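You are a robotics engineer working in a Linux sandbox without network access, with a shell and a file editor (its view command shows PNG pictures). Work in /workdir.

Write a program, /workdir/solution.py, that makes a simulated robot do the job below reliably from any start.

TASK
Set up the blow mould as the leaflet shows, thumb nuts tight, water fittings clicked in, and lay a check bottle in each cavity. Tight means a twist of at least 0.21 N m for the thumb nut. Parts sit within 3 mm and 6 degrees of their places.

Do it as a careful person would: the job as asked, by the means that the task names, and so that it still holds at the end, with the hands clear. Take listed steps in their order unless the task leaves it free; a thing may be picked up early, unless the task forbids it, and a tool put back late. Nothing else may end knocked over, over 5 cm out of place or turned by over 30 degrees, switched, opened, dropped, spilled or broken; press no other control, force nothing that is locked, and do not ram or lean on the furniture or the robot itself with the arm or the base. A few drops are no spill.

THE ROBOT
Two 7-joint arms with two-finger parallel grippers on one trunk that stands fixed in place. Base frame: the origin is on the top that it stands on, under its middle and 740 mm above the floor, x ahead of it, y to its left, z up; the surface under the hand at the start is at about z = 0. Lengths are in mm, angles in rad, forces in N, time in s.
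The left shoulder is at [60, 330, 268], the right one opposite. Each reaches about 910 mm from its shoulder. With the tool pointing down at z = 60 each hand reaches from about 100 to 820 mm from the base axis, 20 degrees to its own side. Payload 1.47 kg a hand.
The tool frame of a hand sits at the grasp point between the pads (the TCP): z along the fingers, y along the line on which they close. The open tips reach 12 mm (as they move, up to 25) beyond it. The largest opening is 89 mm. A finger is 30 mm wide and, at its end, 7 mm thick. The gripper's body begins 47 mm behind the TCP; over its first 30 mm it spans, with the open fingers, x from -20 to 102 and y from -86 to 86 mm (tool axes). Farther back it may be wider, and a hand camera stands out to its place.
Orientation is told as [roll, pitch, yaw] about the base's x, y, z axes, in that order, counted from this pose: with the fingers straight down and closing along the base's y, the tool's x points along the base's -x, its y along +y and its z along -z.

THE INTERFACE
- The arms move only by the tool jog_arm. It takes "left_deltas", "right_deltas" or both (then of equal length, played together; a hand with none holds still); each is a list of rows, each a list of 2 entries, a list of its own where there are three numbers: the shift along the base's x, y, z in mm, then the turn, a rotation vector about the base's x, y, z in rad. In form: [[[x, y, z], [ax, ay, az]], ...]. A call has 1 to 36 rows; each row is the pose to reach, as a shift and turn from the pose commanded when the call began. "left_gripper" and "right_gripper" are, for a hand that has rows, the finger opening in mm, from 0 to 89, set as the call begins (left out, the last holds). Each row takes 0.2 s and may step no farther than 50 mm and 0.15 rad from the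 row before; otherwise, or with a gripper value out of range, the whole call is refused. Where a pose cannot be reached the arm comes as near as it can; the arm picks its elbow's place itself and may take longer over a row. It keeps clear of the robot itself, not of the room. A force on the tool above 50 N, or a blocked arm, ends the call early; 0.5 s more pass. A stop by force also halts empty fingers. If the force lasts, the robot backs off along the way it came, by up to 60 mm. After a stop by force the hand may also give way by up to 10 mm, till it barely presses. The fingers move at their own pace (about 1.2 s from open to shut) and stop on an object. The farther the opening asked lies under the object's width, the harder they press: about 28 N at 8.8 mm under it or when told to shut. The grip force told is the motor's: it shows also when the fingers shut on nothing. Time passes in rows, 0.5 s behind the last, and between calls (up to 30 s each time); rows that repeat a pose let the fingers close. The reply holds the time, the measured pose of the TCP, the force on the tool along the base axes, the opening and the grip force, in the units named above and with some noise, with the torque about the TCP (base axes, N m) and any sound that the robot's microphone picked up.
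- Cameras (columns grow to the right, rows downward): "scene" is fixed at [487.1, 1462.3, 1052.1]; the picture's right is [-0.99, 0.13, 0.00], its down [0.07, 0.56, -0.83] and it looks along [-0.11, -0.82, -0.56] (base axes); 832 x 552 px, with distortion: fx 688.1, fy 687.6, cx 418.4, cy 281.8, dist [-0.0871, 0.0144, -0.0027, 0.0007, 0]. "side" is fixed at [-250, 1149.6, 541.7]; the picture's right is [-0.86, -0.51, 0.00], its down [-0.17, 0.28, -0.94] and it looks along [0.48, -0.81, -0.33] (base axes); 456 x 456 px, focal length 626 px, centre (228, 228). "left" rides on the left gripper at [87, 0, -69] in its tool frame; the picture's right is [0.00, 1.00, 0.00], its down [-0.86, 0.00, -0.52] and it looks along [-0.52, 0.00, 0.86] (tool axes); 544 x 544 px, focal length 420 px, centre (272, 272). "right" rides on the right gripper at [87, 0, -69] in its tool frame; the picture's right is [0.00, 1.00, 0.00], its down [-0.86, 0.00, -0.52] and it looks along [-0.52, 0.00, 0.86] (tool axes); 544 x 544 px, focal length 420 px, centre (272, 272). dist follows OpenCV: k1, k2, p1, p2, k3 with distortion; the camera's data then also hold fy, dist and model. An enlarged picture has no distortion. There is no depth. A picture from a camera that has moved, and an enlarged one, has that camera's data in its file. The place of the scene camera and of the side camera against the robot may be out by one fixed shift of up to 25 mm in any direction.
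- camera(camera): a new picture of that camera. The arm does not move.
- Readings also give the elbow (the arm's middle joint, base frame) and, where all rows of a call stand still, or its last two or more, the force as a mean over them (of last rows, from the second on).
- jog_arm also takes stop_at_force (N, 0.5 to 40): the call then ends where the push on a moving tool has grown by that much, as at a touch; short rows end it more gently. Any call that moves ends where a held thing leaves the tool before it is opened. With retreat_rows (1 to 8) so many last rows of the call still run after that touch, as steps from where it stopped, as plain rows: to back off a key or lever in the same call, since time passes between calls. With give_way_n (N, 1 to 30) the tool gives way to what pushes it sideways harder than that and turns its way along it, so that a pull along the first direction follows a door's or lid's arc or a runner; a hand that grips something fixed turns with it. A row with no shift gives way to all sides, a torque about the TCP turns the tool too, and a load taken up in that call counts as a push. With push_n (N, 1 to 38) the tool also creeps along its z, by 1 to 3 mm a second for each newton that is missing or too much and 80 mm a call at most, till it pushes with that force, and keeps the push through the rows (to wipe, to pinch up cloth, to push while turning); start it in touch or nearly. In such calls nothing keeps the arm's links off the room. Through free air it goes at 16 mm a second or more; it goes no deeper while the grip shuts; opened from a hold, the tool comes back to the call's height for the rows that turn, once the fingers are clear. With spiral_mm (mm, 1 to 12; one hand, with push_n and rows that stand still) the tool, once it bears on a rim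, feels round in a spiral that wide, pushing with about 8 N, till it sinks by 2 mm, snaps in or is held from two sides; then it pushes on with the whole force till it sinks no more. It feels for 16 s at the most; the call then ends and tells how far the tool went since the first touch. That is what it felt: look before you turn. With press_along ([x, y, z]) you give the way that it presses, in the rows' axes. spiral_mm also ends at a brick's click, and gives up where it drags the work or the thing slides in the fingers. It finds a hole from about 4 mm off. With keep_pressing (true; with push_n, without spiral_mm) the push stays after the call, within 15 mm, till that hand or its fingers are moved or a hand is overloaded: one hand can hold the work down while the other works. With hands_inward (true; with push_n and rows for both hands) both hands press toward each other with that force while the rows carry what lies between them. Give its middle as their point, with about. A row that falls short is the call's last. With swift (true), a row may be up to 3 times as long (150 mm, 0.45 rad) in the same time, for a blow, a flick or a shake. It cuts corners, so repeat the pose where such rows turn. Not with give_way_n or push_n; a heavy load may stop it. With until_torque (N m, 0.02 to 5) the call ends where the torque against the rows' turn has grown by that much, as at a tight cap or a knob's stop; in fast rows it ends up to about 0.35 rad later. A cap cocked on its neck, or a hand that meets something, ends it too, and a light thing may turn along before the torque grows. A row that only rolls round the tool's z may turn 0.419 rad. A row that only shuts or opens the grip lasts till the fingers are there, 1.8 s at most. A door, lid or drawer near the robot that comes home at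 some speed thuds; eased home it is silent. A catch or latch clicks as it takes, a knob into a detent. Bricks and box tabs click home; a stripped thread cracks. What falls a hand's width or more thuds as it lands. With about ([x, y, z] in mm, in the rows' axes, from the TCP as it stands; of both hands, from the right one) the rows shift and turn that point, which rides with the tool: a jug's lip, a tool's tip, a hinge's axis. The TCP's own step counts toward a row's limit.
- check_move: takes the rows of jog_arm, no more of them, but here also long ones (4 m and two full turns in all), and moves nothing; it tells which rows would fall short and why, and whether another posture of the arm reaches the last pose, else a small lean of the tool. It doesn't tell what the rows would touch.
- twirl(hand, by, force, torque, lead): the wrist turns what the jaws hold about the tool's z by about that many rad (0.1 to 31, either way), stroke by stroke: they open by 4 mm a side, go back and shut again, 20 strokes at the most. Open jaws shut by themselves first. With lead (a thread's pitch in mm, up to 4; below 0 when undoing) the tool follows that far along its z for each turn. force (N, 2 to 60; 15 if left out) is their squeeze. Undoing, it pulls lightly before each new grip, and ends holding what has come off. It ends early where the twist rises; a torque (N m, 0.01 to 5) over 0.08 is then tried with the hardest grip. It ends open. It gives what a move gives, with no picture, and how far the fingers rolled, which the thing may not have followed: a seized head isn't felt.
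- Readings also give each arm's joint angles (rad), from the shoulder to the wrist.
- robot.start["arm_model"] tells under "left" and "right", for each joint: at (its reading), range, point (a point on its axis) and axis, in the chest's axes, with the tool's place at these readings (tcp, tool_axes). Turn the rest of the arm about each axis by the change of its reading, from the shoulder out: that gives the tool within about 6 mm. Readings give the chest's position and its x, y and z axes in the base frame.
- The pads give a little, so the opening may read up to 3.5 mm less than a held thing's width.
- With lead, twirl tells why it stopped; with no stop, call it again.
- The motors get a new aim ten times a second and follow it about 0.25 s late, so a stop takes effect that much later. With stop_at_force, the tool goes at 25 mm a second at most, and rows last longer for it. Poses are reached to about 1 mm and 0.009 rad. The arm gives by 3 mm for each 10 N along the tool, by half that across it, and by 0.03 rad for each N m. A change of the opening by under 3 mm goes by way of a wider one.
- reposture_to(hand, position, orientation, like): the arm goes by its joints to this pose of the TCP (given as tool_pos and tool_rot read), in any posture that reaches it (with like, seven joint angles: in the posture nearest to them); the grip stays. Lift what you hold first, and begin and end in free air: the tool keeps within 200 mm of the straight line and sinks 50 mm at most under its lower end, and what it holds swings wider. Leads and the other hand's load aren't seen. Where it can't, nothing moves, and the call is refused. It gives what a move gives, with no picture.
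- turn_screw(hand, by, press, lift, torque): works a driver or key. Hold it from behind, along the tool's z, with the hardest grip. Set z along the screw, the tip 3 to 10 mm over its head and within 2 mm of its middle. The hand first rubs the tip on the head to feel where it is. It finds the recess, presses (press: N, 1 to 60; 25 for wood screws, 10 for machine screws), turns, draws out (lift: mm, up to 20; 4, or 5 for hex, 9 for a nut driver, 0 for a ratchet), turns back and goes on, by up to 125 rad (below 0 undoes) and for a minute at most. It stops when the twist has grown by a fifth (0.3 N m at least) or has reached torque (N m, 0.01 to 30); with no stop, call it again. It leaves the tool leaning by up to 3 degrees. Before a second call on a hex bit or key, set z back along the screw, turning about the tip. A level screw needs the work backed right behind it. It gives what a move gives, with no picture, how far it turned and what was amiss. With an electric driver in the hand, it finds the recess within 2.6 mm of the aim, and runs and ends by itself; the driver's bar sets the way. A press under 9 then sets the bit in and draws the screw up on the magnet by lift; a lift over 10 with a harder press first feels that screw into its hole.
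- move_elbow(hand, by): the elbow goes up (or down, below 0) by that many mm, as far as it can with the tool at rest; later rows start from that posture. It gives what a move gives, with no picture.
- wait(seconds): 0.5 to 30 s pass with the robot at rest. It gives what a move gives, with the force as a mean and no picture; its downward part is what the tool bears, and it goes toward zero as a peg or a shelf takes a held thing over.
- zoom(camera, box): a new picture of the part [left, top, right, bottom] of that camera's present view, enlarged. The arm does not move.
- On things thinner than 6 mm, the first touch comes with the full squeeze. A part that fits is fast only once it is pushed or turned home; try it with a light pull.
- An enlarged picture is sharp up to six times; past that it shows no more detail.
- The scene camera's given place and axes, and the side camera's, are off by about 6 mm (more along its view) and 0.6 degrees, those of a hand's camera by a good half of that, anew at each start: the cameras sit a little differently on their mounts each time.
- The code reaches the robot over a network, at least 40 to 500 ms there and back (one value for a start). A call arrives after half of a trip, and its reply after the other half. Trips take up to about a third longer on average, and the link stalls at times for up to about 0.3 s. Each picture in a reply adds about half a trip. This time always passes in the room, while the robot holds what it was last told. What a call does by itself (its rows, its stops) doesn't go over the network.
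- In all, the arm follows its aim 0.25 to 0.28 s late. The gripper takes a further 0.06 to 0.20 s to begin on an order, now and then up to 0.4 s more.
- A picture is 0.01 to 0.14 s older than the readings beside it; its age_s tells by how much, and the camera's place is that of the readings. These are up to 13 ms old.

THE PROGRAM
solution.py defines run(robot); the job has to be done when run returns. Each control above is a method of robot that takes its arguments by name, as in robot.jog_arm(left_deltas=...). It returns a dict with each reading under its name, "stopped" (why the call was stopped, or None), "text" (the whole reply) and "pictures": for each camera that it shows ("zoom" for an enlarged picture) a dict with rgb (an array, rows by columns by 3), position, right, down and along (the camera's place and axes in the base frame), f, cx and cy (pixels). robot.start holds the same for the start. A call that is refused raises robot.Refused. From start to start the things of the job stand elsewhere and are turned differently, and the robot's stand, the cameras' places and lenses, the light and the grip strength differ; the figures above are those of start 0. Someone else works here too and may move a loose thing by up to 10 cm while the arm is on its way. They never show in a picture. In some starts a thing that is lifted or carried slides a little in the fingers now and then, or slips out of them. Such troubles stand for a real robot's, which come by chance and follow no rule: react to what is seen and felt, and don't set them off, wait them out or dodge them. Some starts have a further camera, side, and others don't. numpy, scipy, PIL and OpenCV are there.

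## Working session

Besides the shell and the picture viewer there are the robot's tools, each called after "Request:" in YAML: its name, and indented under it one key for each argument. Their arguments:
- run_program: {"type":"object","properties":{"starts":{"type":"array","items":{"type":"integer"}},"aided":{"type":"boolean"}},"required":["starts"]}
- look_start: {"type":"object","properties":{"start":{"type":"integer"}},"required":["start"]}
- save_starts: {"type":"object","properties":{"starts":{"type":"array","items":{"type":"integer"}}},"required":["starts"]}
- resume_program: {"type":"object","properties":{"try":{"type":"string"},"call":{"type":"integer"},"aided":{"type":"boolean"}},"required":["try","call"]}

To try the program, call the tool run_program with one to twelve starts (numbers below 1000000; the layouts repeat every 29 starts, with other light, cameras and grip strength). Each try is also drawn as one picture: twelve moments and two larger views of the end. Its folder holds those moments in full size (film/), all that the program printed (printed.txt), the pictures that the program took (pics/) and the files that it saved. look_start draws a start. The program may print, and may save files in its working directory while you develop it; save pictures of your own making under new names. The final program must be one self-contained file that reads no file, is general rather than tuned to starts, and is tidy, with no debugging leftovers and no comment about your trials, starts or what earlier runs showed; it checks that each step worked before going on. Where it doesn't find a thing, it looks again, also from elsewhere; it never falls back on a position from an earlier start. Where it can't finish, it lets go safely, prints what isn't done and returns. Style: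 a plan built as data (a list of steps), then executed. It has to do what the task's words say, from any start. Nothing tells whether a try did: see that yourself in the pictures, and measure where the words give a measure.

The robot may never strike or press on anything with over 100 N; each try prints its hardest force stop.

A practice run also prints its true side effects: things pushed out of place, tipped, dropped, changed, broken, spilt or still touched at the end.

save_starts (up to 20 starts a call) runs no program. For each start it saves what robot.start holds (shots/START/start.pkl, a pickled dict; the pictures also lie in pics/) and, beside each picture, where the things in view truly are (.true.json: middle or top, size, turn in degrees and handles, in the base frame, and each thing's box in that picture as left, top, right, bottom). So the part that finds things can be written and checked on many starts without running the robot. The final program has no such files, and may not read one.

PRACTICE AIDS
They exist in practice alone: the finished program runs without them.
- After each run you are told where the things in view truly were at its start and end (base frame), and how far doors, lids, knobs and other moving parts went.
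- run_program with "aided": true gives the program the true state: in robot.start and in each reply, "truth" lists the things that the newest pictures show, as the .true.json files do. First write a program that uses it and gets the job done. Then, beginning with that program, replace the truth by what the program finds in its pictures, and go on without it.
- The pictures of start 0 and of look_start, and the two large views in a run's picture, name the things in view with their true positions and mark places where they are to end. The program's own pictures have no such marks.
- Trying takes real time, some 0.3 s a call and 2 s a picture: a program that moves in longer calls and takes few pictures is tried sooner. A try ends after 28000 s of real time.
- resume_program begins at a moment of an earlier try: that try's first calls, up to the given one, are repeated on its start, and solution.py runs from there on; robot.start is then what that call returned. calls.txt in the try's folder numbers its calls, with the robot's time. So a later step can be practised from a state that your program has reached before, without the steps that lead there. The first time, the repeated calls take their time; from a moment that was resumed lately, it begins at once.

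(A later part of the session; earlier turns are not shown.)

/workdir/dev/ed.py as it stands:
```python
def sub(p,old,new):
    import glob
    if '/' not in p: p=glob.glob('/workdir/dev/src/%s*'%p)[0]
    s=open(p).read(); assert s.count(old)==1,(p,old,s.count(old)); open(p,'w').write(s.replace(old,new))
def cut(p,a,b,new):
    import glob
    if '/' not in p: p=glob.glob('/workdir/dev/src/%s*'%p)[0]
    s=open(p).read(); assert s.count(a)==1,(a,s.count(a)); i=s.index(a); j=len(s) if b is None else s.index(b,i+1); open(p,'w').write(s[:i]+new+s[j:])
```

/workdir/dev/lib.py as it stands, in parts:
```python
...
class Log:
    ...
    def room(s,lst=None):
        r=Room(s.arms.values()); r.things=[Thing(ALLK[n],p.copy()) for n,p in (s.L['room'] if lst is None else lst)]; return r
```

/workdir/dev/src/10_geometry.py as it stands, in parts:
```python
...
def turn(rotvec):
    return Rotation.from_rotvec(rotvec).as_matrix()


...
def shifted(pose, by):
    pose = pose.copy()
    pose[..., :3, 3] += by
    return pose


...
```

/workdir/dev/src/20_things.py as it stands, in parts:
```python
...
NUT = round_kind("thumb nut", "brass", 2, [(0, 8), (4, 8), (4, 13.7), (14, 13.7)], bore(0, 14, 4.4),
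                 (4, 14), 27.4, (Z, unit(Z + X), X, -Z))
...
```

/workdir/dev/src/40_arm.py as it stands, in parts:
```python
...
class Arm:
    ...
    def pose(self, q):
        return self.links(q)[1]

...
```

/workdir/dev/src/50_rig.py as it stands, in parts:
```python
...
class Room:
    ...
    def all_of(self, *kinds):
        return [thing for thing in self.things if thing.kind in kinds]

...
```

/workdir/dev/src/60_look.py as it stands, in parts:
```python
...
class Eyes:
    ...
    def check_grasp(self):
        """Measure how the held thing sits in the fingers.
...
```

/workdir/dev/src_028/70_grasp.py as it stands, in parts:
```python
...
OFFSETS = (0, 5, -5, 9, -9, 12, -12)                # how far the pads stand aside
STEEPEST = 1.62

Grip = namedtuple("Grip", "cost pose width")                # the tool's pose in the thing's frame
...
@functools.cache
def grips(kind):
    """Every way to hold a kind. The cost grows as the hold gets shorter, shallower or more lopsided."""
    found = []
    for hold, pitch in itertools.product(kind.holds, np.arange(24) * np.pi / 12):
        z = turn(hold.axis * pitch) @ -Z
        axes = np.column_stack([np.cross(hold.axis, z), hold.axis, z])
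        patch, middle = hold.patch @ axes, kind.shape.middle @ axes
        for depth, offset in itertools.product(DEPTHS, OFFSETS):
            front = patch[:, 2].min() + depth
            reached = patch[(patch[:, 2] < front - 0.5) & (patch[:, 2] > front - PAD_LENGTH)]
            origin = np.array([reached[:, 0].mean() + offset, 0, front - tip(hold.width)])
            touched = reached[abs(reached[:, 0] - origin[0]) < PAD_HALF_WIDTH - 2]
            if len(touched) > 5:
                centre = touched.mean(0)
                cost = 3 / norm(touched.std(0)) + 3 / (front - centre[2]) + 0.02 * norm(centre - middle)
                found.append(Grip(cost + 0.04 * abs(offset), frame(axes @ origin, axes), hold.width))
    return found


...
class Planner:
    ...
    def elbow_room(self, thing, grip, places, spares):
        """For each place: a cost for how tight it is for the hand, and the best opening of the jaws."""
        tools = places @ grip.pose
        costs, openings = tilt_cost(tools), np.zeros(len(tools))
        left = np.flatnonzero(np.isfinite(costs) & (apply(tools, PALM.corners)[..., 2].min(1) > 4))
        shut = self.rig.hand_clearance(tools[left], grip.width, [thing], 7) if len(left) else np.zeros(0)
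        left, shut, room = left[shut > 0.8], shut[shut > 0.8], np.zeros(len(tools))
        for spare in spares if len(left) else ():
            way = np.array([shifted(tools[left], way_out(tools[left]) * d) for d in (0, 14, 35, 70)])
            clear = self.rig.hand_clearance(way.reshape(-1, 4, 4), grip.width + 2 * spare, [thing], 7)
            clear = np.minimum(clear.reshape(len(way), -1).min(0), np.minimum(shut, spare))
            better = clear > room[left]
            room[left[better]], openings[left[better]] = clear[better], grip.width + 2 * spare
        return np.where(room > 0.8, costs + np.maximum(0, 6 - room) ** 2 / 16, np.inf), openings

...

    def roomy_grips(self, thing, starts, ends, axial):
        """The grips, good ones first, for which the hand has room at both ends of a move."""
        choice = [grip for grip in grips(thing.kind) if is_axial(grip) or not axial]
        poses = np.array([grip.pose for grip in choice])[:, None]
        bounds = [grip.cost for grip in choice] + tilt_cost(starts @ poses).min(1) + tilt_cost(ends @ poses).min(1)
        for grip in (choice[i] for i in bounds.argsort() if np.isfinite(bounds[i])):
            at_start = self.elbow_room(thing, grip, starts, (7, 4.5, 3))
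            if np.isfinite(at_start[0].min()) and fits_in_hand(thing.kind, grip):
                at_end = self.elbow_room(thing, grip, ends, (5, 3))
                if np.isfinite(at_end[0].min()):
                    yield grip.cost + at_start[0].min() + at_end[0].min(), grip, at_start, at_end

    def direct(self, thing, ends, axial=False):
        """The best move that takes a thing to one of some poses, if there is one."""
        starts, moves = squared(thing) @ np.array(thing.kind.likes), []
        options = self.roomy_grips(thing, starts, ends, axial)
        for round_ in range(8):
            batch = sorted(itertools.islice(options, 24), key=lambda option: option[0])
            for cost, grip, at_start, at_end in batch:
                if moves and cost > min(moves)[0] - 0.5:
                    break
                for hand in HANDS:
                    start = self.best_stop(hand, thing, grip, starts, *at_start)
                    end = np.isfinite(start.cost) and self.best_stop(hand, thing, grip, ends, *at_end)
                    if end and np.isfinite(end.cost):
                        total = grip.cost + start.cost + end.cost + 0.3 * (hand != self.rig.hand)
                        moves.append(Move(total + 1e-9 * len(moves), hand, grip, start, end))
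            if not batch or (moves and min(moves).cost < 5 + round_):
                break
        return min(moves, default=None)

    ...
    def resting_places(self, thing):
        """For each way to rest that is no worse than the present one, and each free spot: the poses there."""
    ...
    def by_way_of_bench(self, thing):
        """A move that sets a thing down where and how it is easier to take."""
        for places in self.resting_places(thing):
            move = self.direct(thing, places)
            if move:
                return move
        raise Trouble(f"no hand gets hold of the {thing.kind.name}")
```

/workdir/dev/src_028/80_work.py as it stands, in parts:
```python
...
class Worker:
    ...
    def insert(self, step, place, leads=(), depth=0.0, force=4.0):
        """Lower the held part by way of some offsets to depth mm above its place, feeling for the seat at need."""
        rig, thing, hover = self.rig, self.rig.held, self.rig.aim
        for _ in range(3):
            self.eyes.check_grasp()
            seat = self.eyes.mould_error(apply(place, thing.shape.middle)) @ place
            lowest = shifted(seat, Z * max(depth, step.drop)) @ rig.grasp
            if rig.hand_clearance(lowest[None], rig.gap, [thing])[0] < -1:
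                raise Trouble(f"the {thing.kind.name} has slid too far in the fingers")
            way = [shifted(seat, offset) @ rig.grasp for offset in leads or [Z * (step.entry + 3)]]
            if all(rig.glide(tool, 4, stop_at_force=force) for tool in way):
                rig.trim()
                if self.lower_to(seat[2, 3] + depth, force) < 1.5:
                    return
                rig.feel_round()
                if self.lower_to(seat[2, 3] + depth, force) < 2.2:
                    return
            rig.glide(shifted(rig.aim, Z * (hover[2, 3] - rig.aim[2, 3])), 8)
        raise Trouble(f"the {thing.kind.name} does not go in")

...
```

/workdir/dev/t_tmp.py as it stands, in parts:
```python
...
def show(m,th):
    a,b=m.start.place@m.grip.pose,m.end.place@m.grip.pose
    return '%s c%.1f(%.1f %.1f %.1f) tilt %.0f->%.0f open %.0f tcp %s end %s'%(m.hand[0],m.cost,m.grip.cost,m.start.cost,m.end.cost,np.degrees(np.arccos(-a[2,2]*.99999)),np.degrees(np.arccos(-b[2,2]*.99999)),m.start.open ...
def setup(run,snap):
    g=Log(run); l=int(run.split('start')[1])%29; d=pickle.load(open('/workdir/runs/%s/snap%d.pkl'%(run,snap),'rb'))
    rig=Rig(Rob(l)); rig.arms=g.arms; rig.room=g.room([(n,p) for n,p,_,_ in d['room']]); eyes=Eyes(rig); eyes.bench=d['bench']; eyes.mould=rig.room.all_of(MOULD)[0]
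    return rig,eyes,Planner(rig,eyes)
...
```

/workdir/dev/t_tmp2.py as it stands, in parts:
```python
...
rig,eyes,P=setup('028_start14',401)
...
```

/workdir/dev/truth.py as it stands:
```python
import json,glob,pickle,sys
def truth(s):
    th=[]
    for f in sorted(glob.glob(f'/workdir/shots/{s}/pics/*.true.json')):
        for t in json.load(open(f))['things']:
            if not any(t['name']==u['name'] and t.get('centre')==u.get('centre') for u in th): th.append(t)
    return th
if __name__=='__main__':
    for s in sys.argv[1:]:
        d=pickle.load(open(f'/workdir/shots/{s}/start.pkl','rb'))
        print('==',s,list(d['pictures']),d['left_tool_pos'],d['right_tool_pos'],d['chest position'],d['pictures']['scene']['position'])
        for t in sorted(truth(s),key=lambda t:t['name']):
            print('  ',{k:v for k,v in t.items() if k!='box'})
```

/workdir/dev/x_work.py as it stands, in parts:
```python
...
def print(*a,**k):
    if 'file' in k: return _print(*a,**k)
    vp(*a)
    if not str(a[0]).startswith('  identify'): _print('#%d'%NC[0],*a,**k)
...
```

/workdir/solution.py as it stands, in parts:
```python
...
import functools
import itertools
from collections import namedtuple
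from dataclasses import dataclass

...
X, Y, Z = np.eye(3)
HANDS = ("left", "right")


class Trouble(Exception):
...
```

```bash
cd /workdir; python3 - <<'E'
exec(open('/workdir/dev/ed.py').read())
sub('80','''        rig, thing, hover = self.rig, self.rig.held, self.rig.aim
        for _ in range(3):
            self.eyes.check_grasp()''','''        rig, thing, hover, first_grasp = self.rig, self.rig.held, self.rig.aim, self.rig.grasp
        for _ in range(3):
            rig.grasp = first_grasp
            self.eyes.check_grasp()''')
E
python3 dev/t_tmp.py; cat dev/t_tmp2.py; grep -n "nut" runs/028_start14/verbose.txt | head -40 | cut -c1-200
```

```text
arm column [ 35. 330. 134.] 0
arm column [  35. -330.  134.] 0
camera pole [-52.   0. 450.] 0
mould [306. -50.  29.] 0
leaflet [643. -50. 129.] 0
tray [ 304. -366.   13.] 0
clamp bar [375. -50.  44.] 0
bar rest [486.   9.   6.] 0
check bottle [ 377. -408.   41.] 2
check bottle [ 378. -328.   41.] 70
blue water fitting [ 272. -218.   26.] -173
red water fitting [ 561. -386.   18.] 180
base insert [ 258. -118.   43.] 0
thumb nut [ 152. -301.    7.] 112
thumb nut [ 194. -527.    7.] 179
guide bush [ 272. -556.   17.] -179
guide bush [ 325. -235.   17.] 180
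body insert [ 302. -118.   43.] 0
neck insert [351.  17.  43.] 0
neck insert [ 350. -119.   43.] 0
guide pin [ 437. -183.   28.] -180
guide pin [ 526. -244.   28.] 176
base insert [257.  19.  44.] 0
body insert [301.  17.  43.] 0
clamp bar [239. -51.  44.] 0
[[  -0.38    0.93   -0.    152.37]
 [   0.92    0.38    0.01 -300.78]
 [   0.01    0.     -1.     14.06]
 [   0.      0.      0.      1.  ]]
Counter({'room': 1562}) 1.67112135887146
exec(open('/workdir/dev/t_tmp.py').read().split("if __name__")[0])
rig,eyes,P=setup('028_start14',401)
th=min(rig.room.all_of(NUT),key=lambda t:norm(t.middle-(152,-301,7)))
starts=squared(th)@np.array(NUT.likes); R=rig.room; out=[]
for grip in grips(NUT):
    tools=starts@grip.pose; ok=np.isfinite(tilt_cost(tools))&(apply(tools, PALM.corners)[..., 2].min(1) > 4)
    if not ok.any(): continue
    tools=tools[ok]
    for gap in (grip.width+6,):
        f=R.distance(apply(tools,fingers(round(gap)).shape.skin),[th],7).min(1); p=R.distance(apply(tools,PALM.skin),[th],10).min(1)-3; c=column_clearance(tools,gap)
        fb=apply(tools,fingers(round(gap)).shape.skin)[...,2].min(1)
        for i in range(len(tools)): out.append((min(f[i],p[i],c[i]),f[i],fb[i],p[i],c[i],np.degrees(np.arccos(-tools[i,2,2]*.99999)),np.degrees(np.arctan2(-tools[i,1,2],-tools[i,0,2])),tools[i,2,0],grip.cost,*(grip.pose[:3,3]+tip(grip.width)*grip.pose[:3,2]),fits_in_hand(NUT,grip) if min(f[i],p[i],c[i])>-2 else 0))
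out=np.array(sorted(out,reverse=True)); print(out[:25].round(1))
from truth import truth
for l in range(29):
    for t in truth(l):
        if 'centre' in t:
            r=min(norm((np.array(t['centre'])-c)[:2]) for c in COLUMNS)
            if r<135: print(l,t['name'],t['centre'],round(r),t.get('tilt'))
55:  identify#6 ['nut', 'bush'] [ 155. -305.   15.] -> thumb nut [ 152.3 -300.7    6.8] tilt 179 merit 0.82 2.8s
58:  identify#7 ['nut', 'bush'] [ 155. -305.   15.] -> thumb nut [ 152.4 -300.7    7.1] tilt 179 merit 0.82 3.9s
62:  identify#8 ['nut', 'bush'] [ 195. -525.   15.] -> thumb nut [ 194.1 -527.1    7. ] tilt 0 merit 0.84 0.3s
369:== STEP thumb nut on the far stud call 401 real 954
370:thumb nut on the far stud: no hand gets hold of the thumb nut.
373:  identify#25 ['nut'] [ 152. -301.    7.] -> thumb nut [ 152.5 -300.7    7.4] tilt 179 merit 0.88 1.2s
376:  identify#26 ['nut'] [ 152. -301.    7.] -> thumb nut [ 152.5 -300.7    7.4] tilt 179 merit 0.85 1.7s
377:thumb nut on the far stud: no hand gets hold of the thumb nut.
380:  identify#27 ['nut'] [ 152. -301.    7.] -> thumb nut [ 152.6 -300.6    7.6] tilt 179 merit 0.88 1.2s
383:  identify#28 ['nut'] [ 152. -301.    7.] -> thumb nut [ 152.5 -300.6    7.4] tilt 179 merit 0.88 1.7s
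384:thumb nut on the far stud: no hand gets hold of the thumb nut.
387:  identify#29 ['nut'] [ 153. -301.    7.] -> thumb nut [ 152.5 -300.6    7.2] tilt 179 merit 0.87 1.1s
390:  identify#30 ['nut'] [ 153. -301.    7.] -> thumb nut [ 152.4 -300.6    7.1] tilt 179 merit 0.85 1.6s
391:thumb nut on the far stud: no hand gets hold of the thumb nut.
394:  identify#31 ['nut'] [ 152. -301.    7.] -> thumb nut [ 152.3 -300.7    7.1] tilt 179 merit 0.87 1.1s
397:  identify#32 ['nut'] [ 152. -301.    7.] -> thumb nut [ 152.2 -300.7    7. ] tilt 180 merit 0.86 1.7s
398:thumb nut on the far stud: no hand gets hold of the thumb nut.
401:  identify#33 ['nut'] [ 152. -301.    7.] -> thumb nut [ 152.5 -300.6    7.2] tilt 179 merit 0.87 1.2s
404:  identify#34 ['nut'] [ 152. -301.    7.] -> thumb nut [ 152.4 -300.6    7.1] tilt 179 merit 0.86 1.8s
405:thumb nut on the far stud: no hand gets hold of the thumb nut.
408:  identify#35 ['nut'] [ 152. -301.    7.] -> thumb nut [ 152.6 -300.7    7.3] tilt 178 merit 0.84 1.1s
411:  identify#36 ['nut'] [ 152. -301.    7.] -> thumb nut [ 152.5 -300.7    7.4] tilt 179 merit 0.82 1.6s
412: move thumb nut [ 153. -301.    7.] left c9.0(2.7 3.0 3.0) tilt 59->60 open 6 tip [ 9.  0. -0.] end [440. 218.  14.] 2s
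418:  sight v122 thumb nut shift [ 0.03 -0.62  0.  ] turn 0.000 merit 0.88
427:thumb nut on the far stud: the thumb nut slipped out of the fingers.
432:  identify#37 ['nut'] [439. 219.  16.] -> None 0.8s
434:  identify#38 ['nut'] [439. 219.  16.] -> None 1.1s
440:  identify#39 ['nut'] [448. 192.  15.] -> thumb nut [447.8 191.2   7. ] tilt 0 merit 0.83 0.2s
441: move thumb nut [448. 191.   7.] left c2.1(1.8 0.1 0.2) tilt 0->0 open 14 tip [0. 0. 5.] end [374. -50.  48.] 0s
444:  sight v130 thumb nut shift [-0.35 -0.27  0.  ] turn 0.000 merit 0.83
450:  grasp v131 thumb nut slide [-1.    0.05 -0.93] turn [ 0.  9. -0.] agree 0.56 true slide [ 79.11 504.74  74.83] tilt 0
475:  measure v134 thumb nut off [-0.31 -0.02 -0.36] turn 0.025 merit 0.81 true off [-181.01 -476.15  -48.1 ] tilt 0
476:== STEP thumb nut on the near stud call 511 real 1632
477: move thumb nut [ 194. -527.    7.] right c3.3(1.8 0.9 0.2) tilt 0->0 open 14 tip [0. 0. 5.] end [238. -50.  48.] 1s
483:  sight v135 thumb nut shift [0.54 0.43 0.  ] turn 0.000 merit 0.86
491:  grasp v136 thumb nut slide [-0.28 -0.01 -0.27] turn [ 0.  7. -0.] agree 0.84 true slide [-0.13  0.65  0.16] tilt 0
517:  measure v139 thumb nut off [-0.13  0.15  0.47] turn 0.003 merit 0.93 true off [-1.22 -0.11 -0.1 ] tilt 0
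```

```bash
cd /workdir; python3 dev/t_tmp2.py; sed -n 412,432p runs/028_start14/verbose.txt | cut -c1-250
```

```text
[[  0.9   1.9   1.9   7.    0.9  44.9  14.3   0.7   3.1  10.6   0.    1.2   1. ]
 [  0.3   0.3   0.3   7.    1.   44.9  14.3   0.7   2.6  11.2   0.    2.7   1. ]
 [  0.1   0.4   0.4   7.    0.1  44.7  29.4   0.7   2.6  11.2   0.    2.7   1. ]
 [ -0.    1.9   1.9   7.   -0.   44.7  29.4   0.7   3.1  10.6   0.    1.2   1. ]
 [ -0.2  -0.2  -0.2   7.    2.8  44.7  29.4   0.7   2.7   8.5   0.    3.3   1. ]
 [ -0.2  -0.2  -0.2   7.    3.7  44.9  14.3   0.7   2.7   8.5   0.    3.3   1. ]
 [ -0.2  -0.2  -0.2   7.    0.2  45.   -0.7   0.7   2.7   8.5   0.    3.3   1. ]
 [ -0.5  -0.1  -0.1   7.   -0.5  29.9  13.8  -0.5   2.4  -9.8   0.    6.4   1. ]
 [ -0.6  -0.6  -0.6   7.    3.1  29.9  13.8  -0.5   2.9  -6.    0.    6.9   1. ]
 [ -0.6  -0.6  -0.6   7.    0.2  14.7  27.7  -0.3   2.9   4.    0.   10.8   1. ]
 [ -0.6  -0.6  -0.6   7.   -0.3  30.   -1.2  -0.5   2.9  -6.    0.    6.9   1. ]
 [ -0.7  -0.7  -0.7   7.    2.3  14.9  12.5  -0.3   2.9   4.    0.   10.8   1. ]
 [ -0.7  -0.1  -0.1   7.   -0.7  44.5  44.5   0.7   2.7   8.5   0.    3.3   1. ]
 [ -0.9   1.4   1.4   7.   -0.9  29.9  13.8  -0.5   3.   -9.5   0.    4.9   1. ]
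 [ -1.3  -1.3  -1.3   7.   -0.1  44.7  29.4   0.7   2.3  12.3   0.    4.4   1. ]
 [ -1.3  -1.3  -1.3   7.    0.8  44.9  14.3   0.7   2.3  12.3   0.    4.4   1. ]
 [ -1.4  -0.7  -0.7   7.   -1.4  15.1  -2.6  -0.3   2.9   4.    0.   10.8   1. ]
 [ -1.7   0.6   0.8  -1.7   5.9  59.9  14.6   0.9   2.7   8.8   0.   -0.3   1. ]
 [ -1.7  -1.7  -1.7   7.    6.1  14.9  12.5  -0.3   3.1   7.9   0.   11.8   1. ]
 [ -1.7  -1.7  -1.7   7.   -0.5  44.5  44.5   0.7   2.2   9.1   0.    4.8   1. ]
 [ -1.8  -1.8  -1.8   7.    3.   44.7  29.4   0.7   2.2   9.1   0.    4.8   1. ]
 [ -1.8  -1.8  -1.8   7.    2.3  15.1  -2.6  -0.3   3.1   7.9   0.   11.8   1. ]
 [ -1.8  -1.8  -1.8   7.    3.9  44.9  14.3   0.7   2.2   9.1   0.    4.8   1. ]
 [ -1.8  -1.8  -1.8   7.    0.4  45.   -0.7   0.7   2.2   9.1   0.    4.8   1. ]
 [ -1.8  -1.8  -1.8   7.    0.2  15.2 -17.4  -0.3   3.1   7.9   0.   11.8   1. ]]
1 guide pin [43.0, -203.0, 28.0] 128 0
3 body insert [103.0, -231.0, 19.0] 108 0
4 thumb nut [180.0, -291.0, 10.0] 126 32
5 base insert [142.0, 254.0, 19.0] 112 0
5 thumb nut [153.0, -364.0, 7.0] 99 0
6 neck insert [58.0, 215.0, 19.0] 115 0
7 guide pin [4.0, -411.0, 28.0] 98 0
8 thumb nut [175.0, -295.0, 7.0] 120 0
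10 guide bush [151.0, -250.0, 18.0] 121 0
11 body insert [123.0, 213.0, 19.0] 133 0
11 guide pin [177.0, -326.0, 28.0] 117 0
12 base insert [112.0, 227.0, 19.0] 115 0
13 body insert [177.0, 374.0, 19.0] 125 0
13 guide pin [140.0, -291.0, 28.0] 89 0
16 neck insert [165.0, 352.0, 19.0] 107 0
16 guide pin [150.0, 238.0, 28.0] 129 0
17 thumb nut [164.0, 249.0, 7.0] 132 0
19 guide pin [66.0, -238.0, 28.0] 92 0
19 guide pin [66.0, -455.0, 28.0] 125 0
20 guide pin [153.0, -269.0, 28.0] 111 0
20 blue water fitting [171.0, -319.0, 18.0] 112 0
22 guide pin [118.0, -225.0, 28.0] 120 0
23 guide bush [112.0, -211.0, 18.0] 130 0
23 blue water fitting [154.0, -288.0, 18.0] 103 0
25 base insert [128.0, 229.0, 19.0] 122 0
25 blue water fitting [161.0, -366.0, 9.0] 107 91
26 guide bush [123.0, -233.0, 18.0] 116 0
26 thumb nut [158.0, -409.0, 7.0] 126 0
26 blue water fitting [55.0, -419.0, 18.0] 89 0
27 guide pin [48.0, -213.0, 28.0] 118 0
 move thumb nut [ 153. -301.    7.] left c9.0(2.7 3.0 3.0) tilt 59->60 open 6 tip [ 9.  0. -0.] end [440. 218.  14.] 2s
   #444 repos r    -> [ 228.7 -615.9  301.6] F [ 0.5 -0.3  0.6] gap 88.8 
   #445 repos r    -> [ 117.1 -831.6  410.5] F [-0.4 -1.4  0.8] gap 88.8 
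   #446 repos l    -> [621.4 257.5 389.5] F [ 0.1 -0.1 -0.1] gap 88.4 
   #447 repos l    -> [ 220.5 -282.1  102.7] F [ 0.9  0.5 -0.4] gap 88.4 
   #448 jog_a l [0. 0. 0.] 1 {'left_gripper': 33.4} -> [ 219.3 -282.6  102.6] F [-0.4 -0.1  0.5] gap 33.8 left_mean force: [0.19, 0.0, -0.38]
  sight v122 thumb nut shift [ 0.03 -0.62  0.  ] turn 0.000 merit 0.88
   #451 jog_a l [-45.7 -12.3 -62.2] 16 {'stop_at_force': 4.0} -> [ 172.3 -294.6   40.3] F [ 0.7  0.1 -0.7] gap 33.8 
   #452 jog_a l [ 0.7 -0.2 -0.1] 1  -> [ 173.2 -295.    40.5] F [-0.2  0.8 -0.3] gap 33.8 
   #453 jog_a l [ -9.4  -2.5 -12.7] 7 {'stop_at_force': 4.0} -> [ 164.4 -297.6   27.4] F [-0.6 -0.3  0.4] gap 33.8 
   #454 jog_a l [0. 0. 0.] 1 {'left_gripper': 0.0} -> [ 164.5 -297.6   27.4] F [0.1 0.2 0.1] gap 26.1 left_mean force: [0.08, 0.03, 0.01]
   #455 jog_a l [54.5 14.5 74.9] 19 {'stop_at_force': 15} -> [ 219.3 -282.5  102.3] F [ 0.5 -0.8 -0.7] gap 26.1 
   #456 repos l    -> [ 294.2 -176.5  278.3] F [ 1.6  0.8 -1. ] gap 26.1 
   #457 repos l    -> [339.8  -9.  434.1] F [ 0.   0.3 -0.8] gap 26.1 
   #458 repos l    -> [440.2 206.  101.4] F [-0.3  0.3  0.5] gap 0.0 heard: thud
thumb nut on the far stud: the thumb nut slipped out of the fingers.
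   #459 repos l    -> [439.9 205.7 101.4] F [ 0.  -0.3  0.6] gap 0.0 stopped (left hand): the held thing left the tool; the commanded pose is now the measured one
   #460 repos l    -> [383.3 274.9 220.8] F [-0.3  0.2  0. ] gap 0.0 
   #461 jog_a l [0. 0. 0.] 1 {'left_gripper': 89.0} -> [383.5 274.8 220.6] F [-0.1 -0.5  0. ] gap 89.0 left_mean force: [0.18, 0.15, 0.01]
   #463 repos l    -> [515.6 239.1 220. ] F [ 0.6  0.2 -0.1] gap 89.0 
  identify#37 ['nut'] [439. 219.  16.] -> None 0.8s
```

```bash
cd /workdir; python3 - <<'E'
exec(open('/workdir/dev/ed.py').read())
sub('70','''STEEPEST = 1.62
''','''STEEPEST = 1.62                                     # how far the hand may tilt
LEAST_ROOM = 0.5
''')
cut('70','def grips(kind):','        z = turn(hold.axis','''def grips(kind, phase):
    """The ways to hold a kind, in steps of the hand's pitch that begin at a share (phase) of one step.

    The cost grows as the hold gets shorter, shallower or more lopsided.
    """
    found = []
    for hold, pitch in itertools.product(kind.holds, (np.arange(24) + phase) * np.pi / 12):
''')
sub('70','left[shut > 0.8], shut[shut > 0.8]','left[shut > LEAST_ROOM], shut[shut > LEAST_ROOM]')
sub('70','np.where(room > 0.8,','np.where(room > LEAST_ROOM,')
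sub('70','def roomy_grips(self, thing, starts, ends, axial):','def roomy_grips(self, thing, starts, ends, axial, phase):')
sub('70','grips(thing.kind) if','grips(thing.kind, phase) if')
sub('70','def direct(self, thing, ends, axial=False):','def direct(self, thing, ends, axial=False, phase=0.0):')
sub('70','starts, ends, axial)\n','starts, ends, axial, phase)\n')
sub('70','''        for places in self.resting_places(thing):
            move = self.direct(thing, places)
''','''        for phase, places in itertools.product((0.0, 0.5, 0.25, 0.75), self.resting_places(thing)):
            move = self.direct(thing, places, phase=phase)
''')
E
cat > dev/t_tmp3.py <<'E'
exec(open('/workdir/dev/t_tmp.py').read().split("if __name__")[0])
rig,eyes,P=setup('028_start14',401)
th=min(rig.room.all_of(NUT),key=lambda t:norm(t.middle-(152,-301,7))); p0=th.pose.copy()
for dx in (0,-2,-5):
    th.pose=shifted(p0,X*dx); t=time.time()
    try: print(dx,show(P.by_way_of_bench(th),th),'%.0fs'%(time.time()-t))
    except Trouble as e: print(dx,e,'%.0fs'%(time.time()-t))
E
python3 dev/t_tmp3.py
```

```text
0 l c7.8(3.1 2.8 2.0) tilt 45->45 open 14 tcp [11.  0.  1.] end [440. 218.  14.] 20s
-2 l c8.0(3.0 2.6 2.4) tilt 52->53 open 14 tcp [10.  0.  0.] end [440. 218.  14.] 43s
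-5 l c8.9(3.3 2.9 2.7) tilt 52->53 open 14 tcp [7. 0. 1.] end [440. 218.  14.] 39s
```

```bash
cd /workdir; python3 --version; free -m; tail -qn1 runs/028_start*/printed.txt; python3 - <<'E'
exec(open('/workdir/dev/ed.py').read())
sub('10','import itertools\n','import itertools\nimport warnings\n')
sub('10','''HANDS = ("left", "right")
''','''HANDS = ("left", "right")
warnings.filterwarnings("ignore", "Gimbal lock")    # a level hand has many sets of angles, and any will do
''')
E
python3 dev/build.py x_work.py; cat dev/build.py; tail -3 solution.py
```

```text
Python 3.13.15
               total        used        free      shared  buff/cache   available
Mem:            3984         353        3331          13         532        3630
Swap:              0           0           0
fitted 18 calls 866 views 196 real 2570 cpu 301 mem 375
fitted 18 calls 999 views 191 real 2690 cpu 196 mem 368
fitted 18 calls 853 views 185 real 2442 cpu 225 mem 362
fitted 18 calls 689 views 154 real 1990 cpu 120 mem 337
2139 lines
import glob,sys
def source(): return '\n\n'.join(open(f).read().rstrip('\n')+'\n' for f in sorted(glob.glob('/workdir/dev/src/*.py')))
if __name__=='__main__':
    s=source()
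    if len(sys.argv)>1: s+="\nexec(open('/workdir/dev/%s').read())\n"%sys.argv[1]
    open('/workdir/solution.py','w').write(s); print(len(s.split('\n')),'lines')
                print(f"Not done: {step.name}.")

exec(open('/workdir/dev/x_work.py').read())
```

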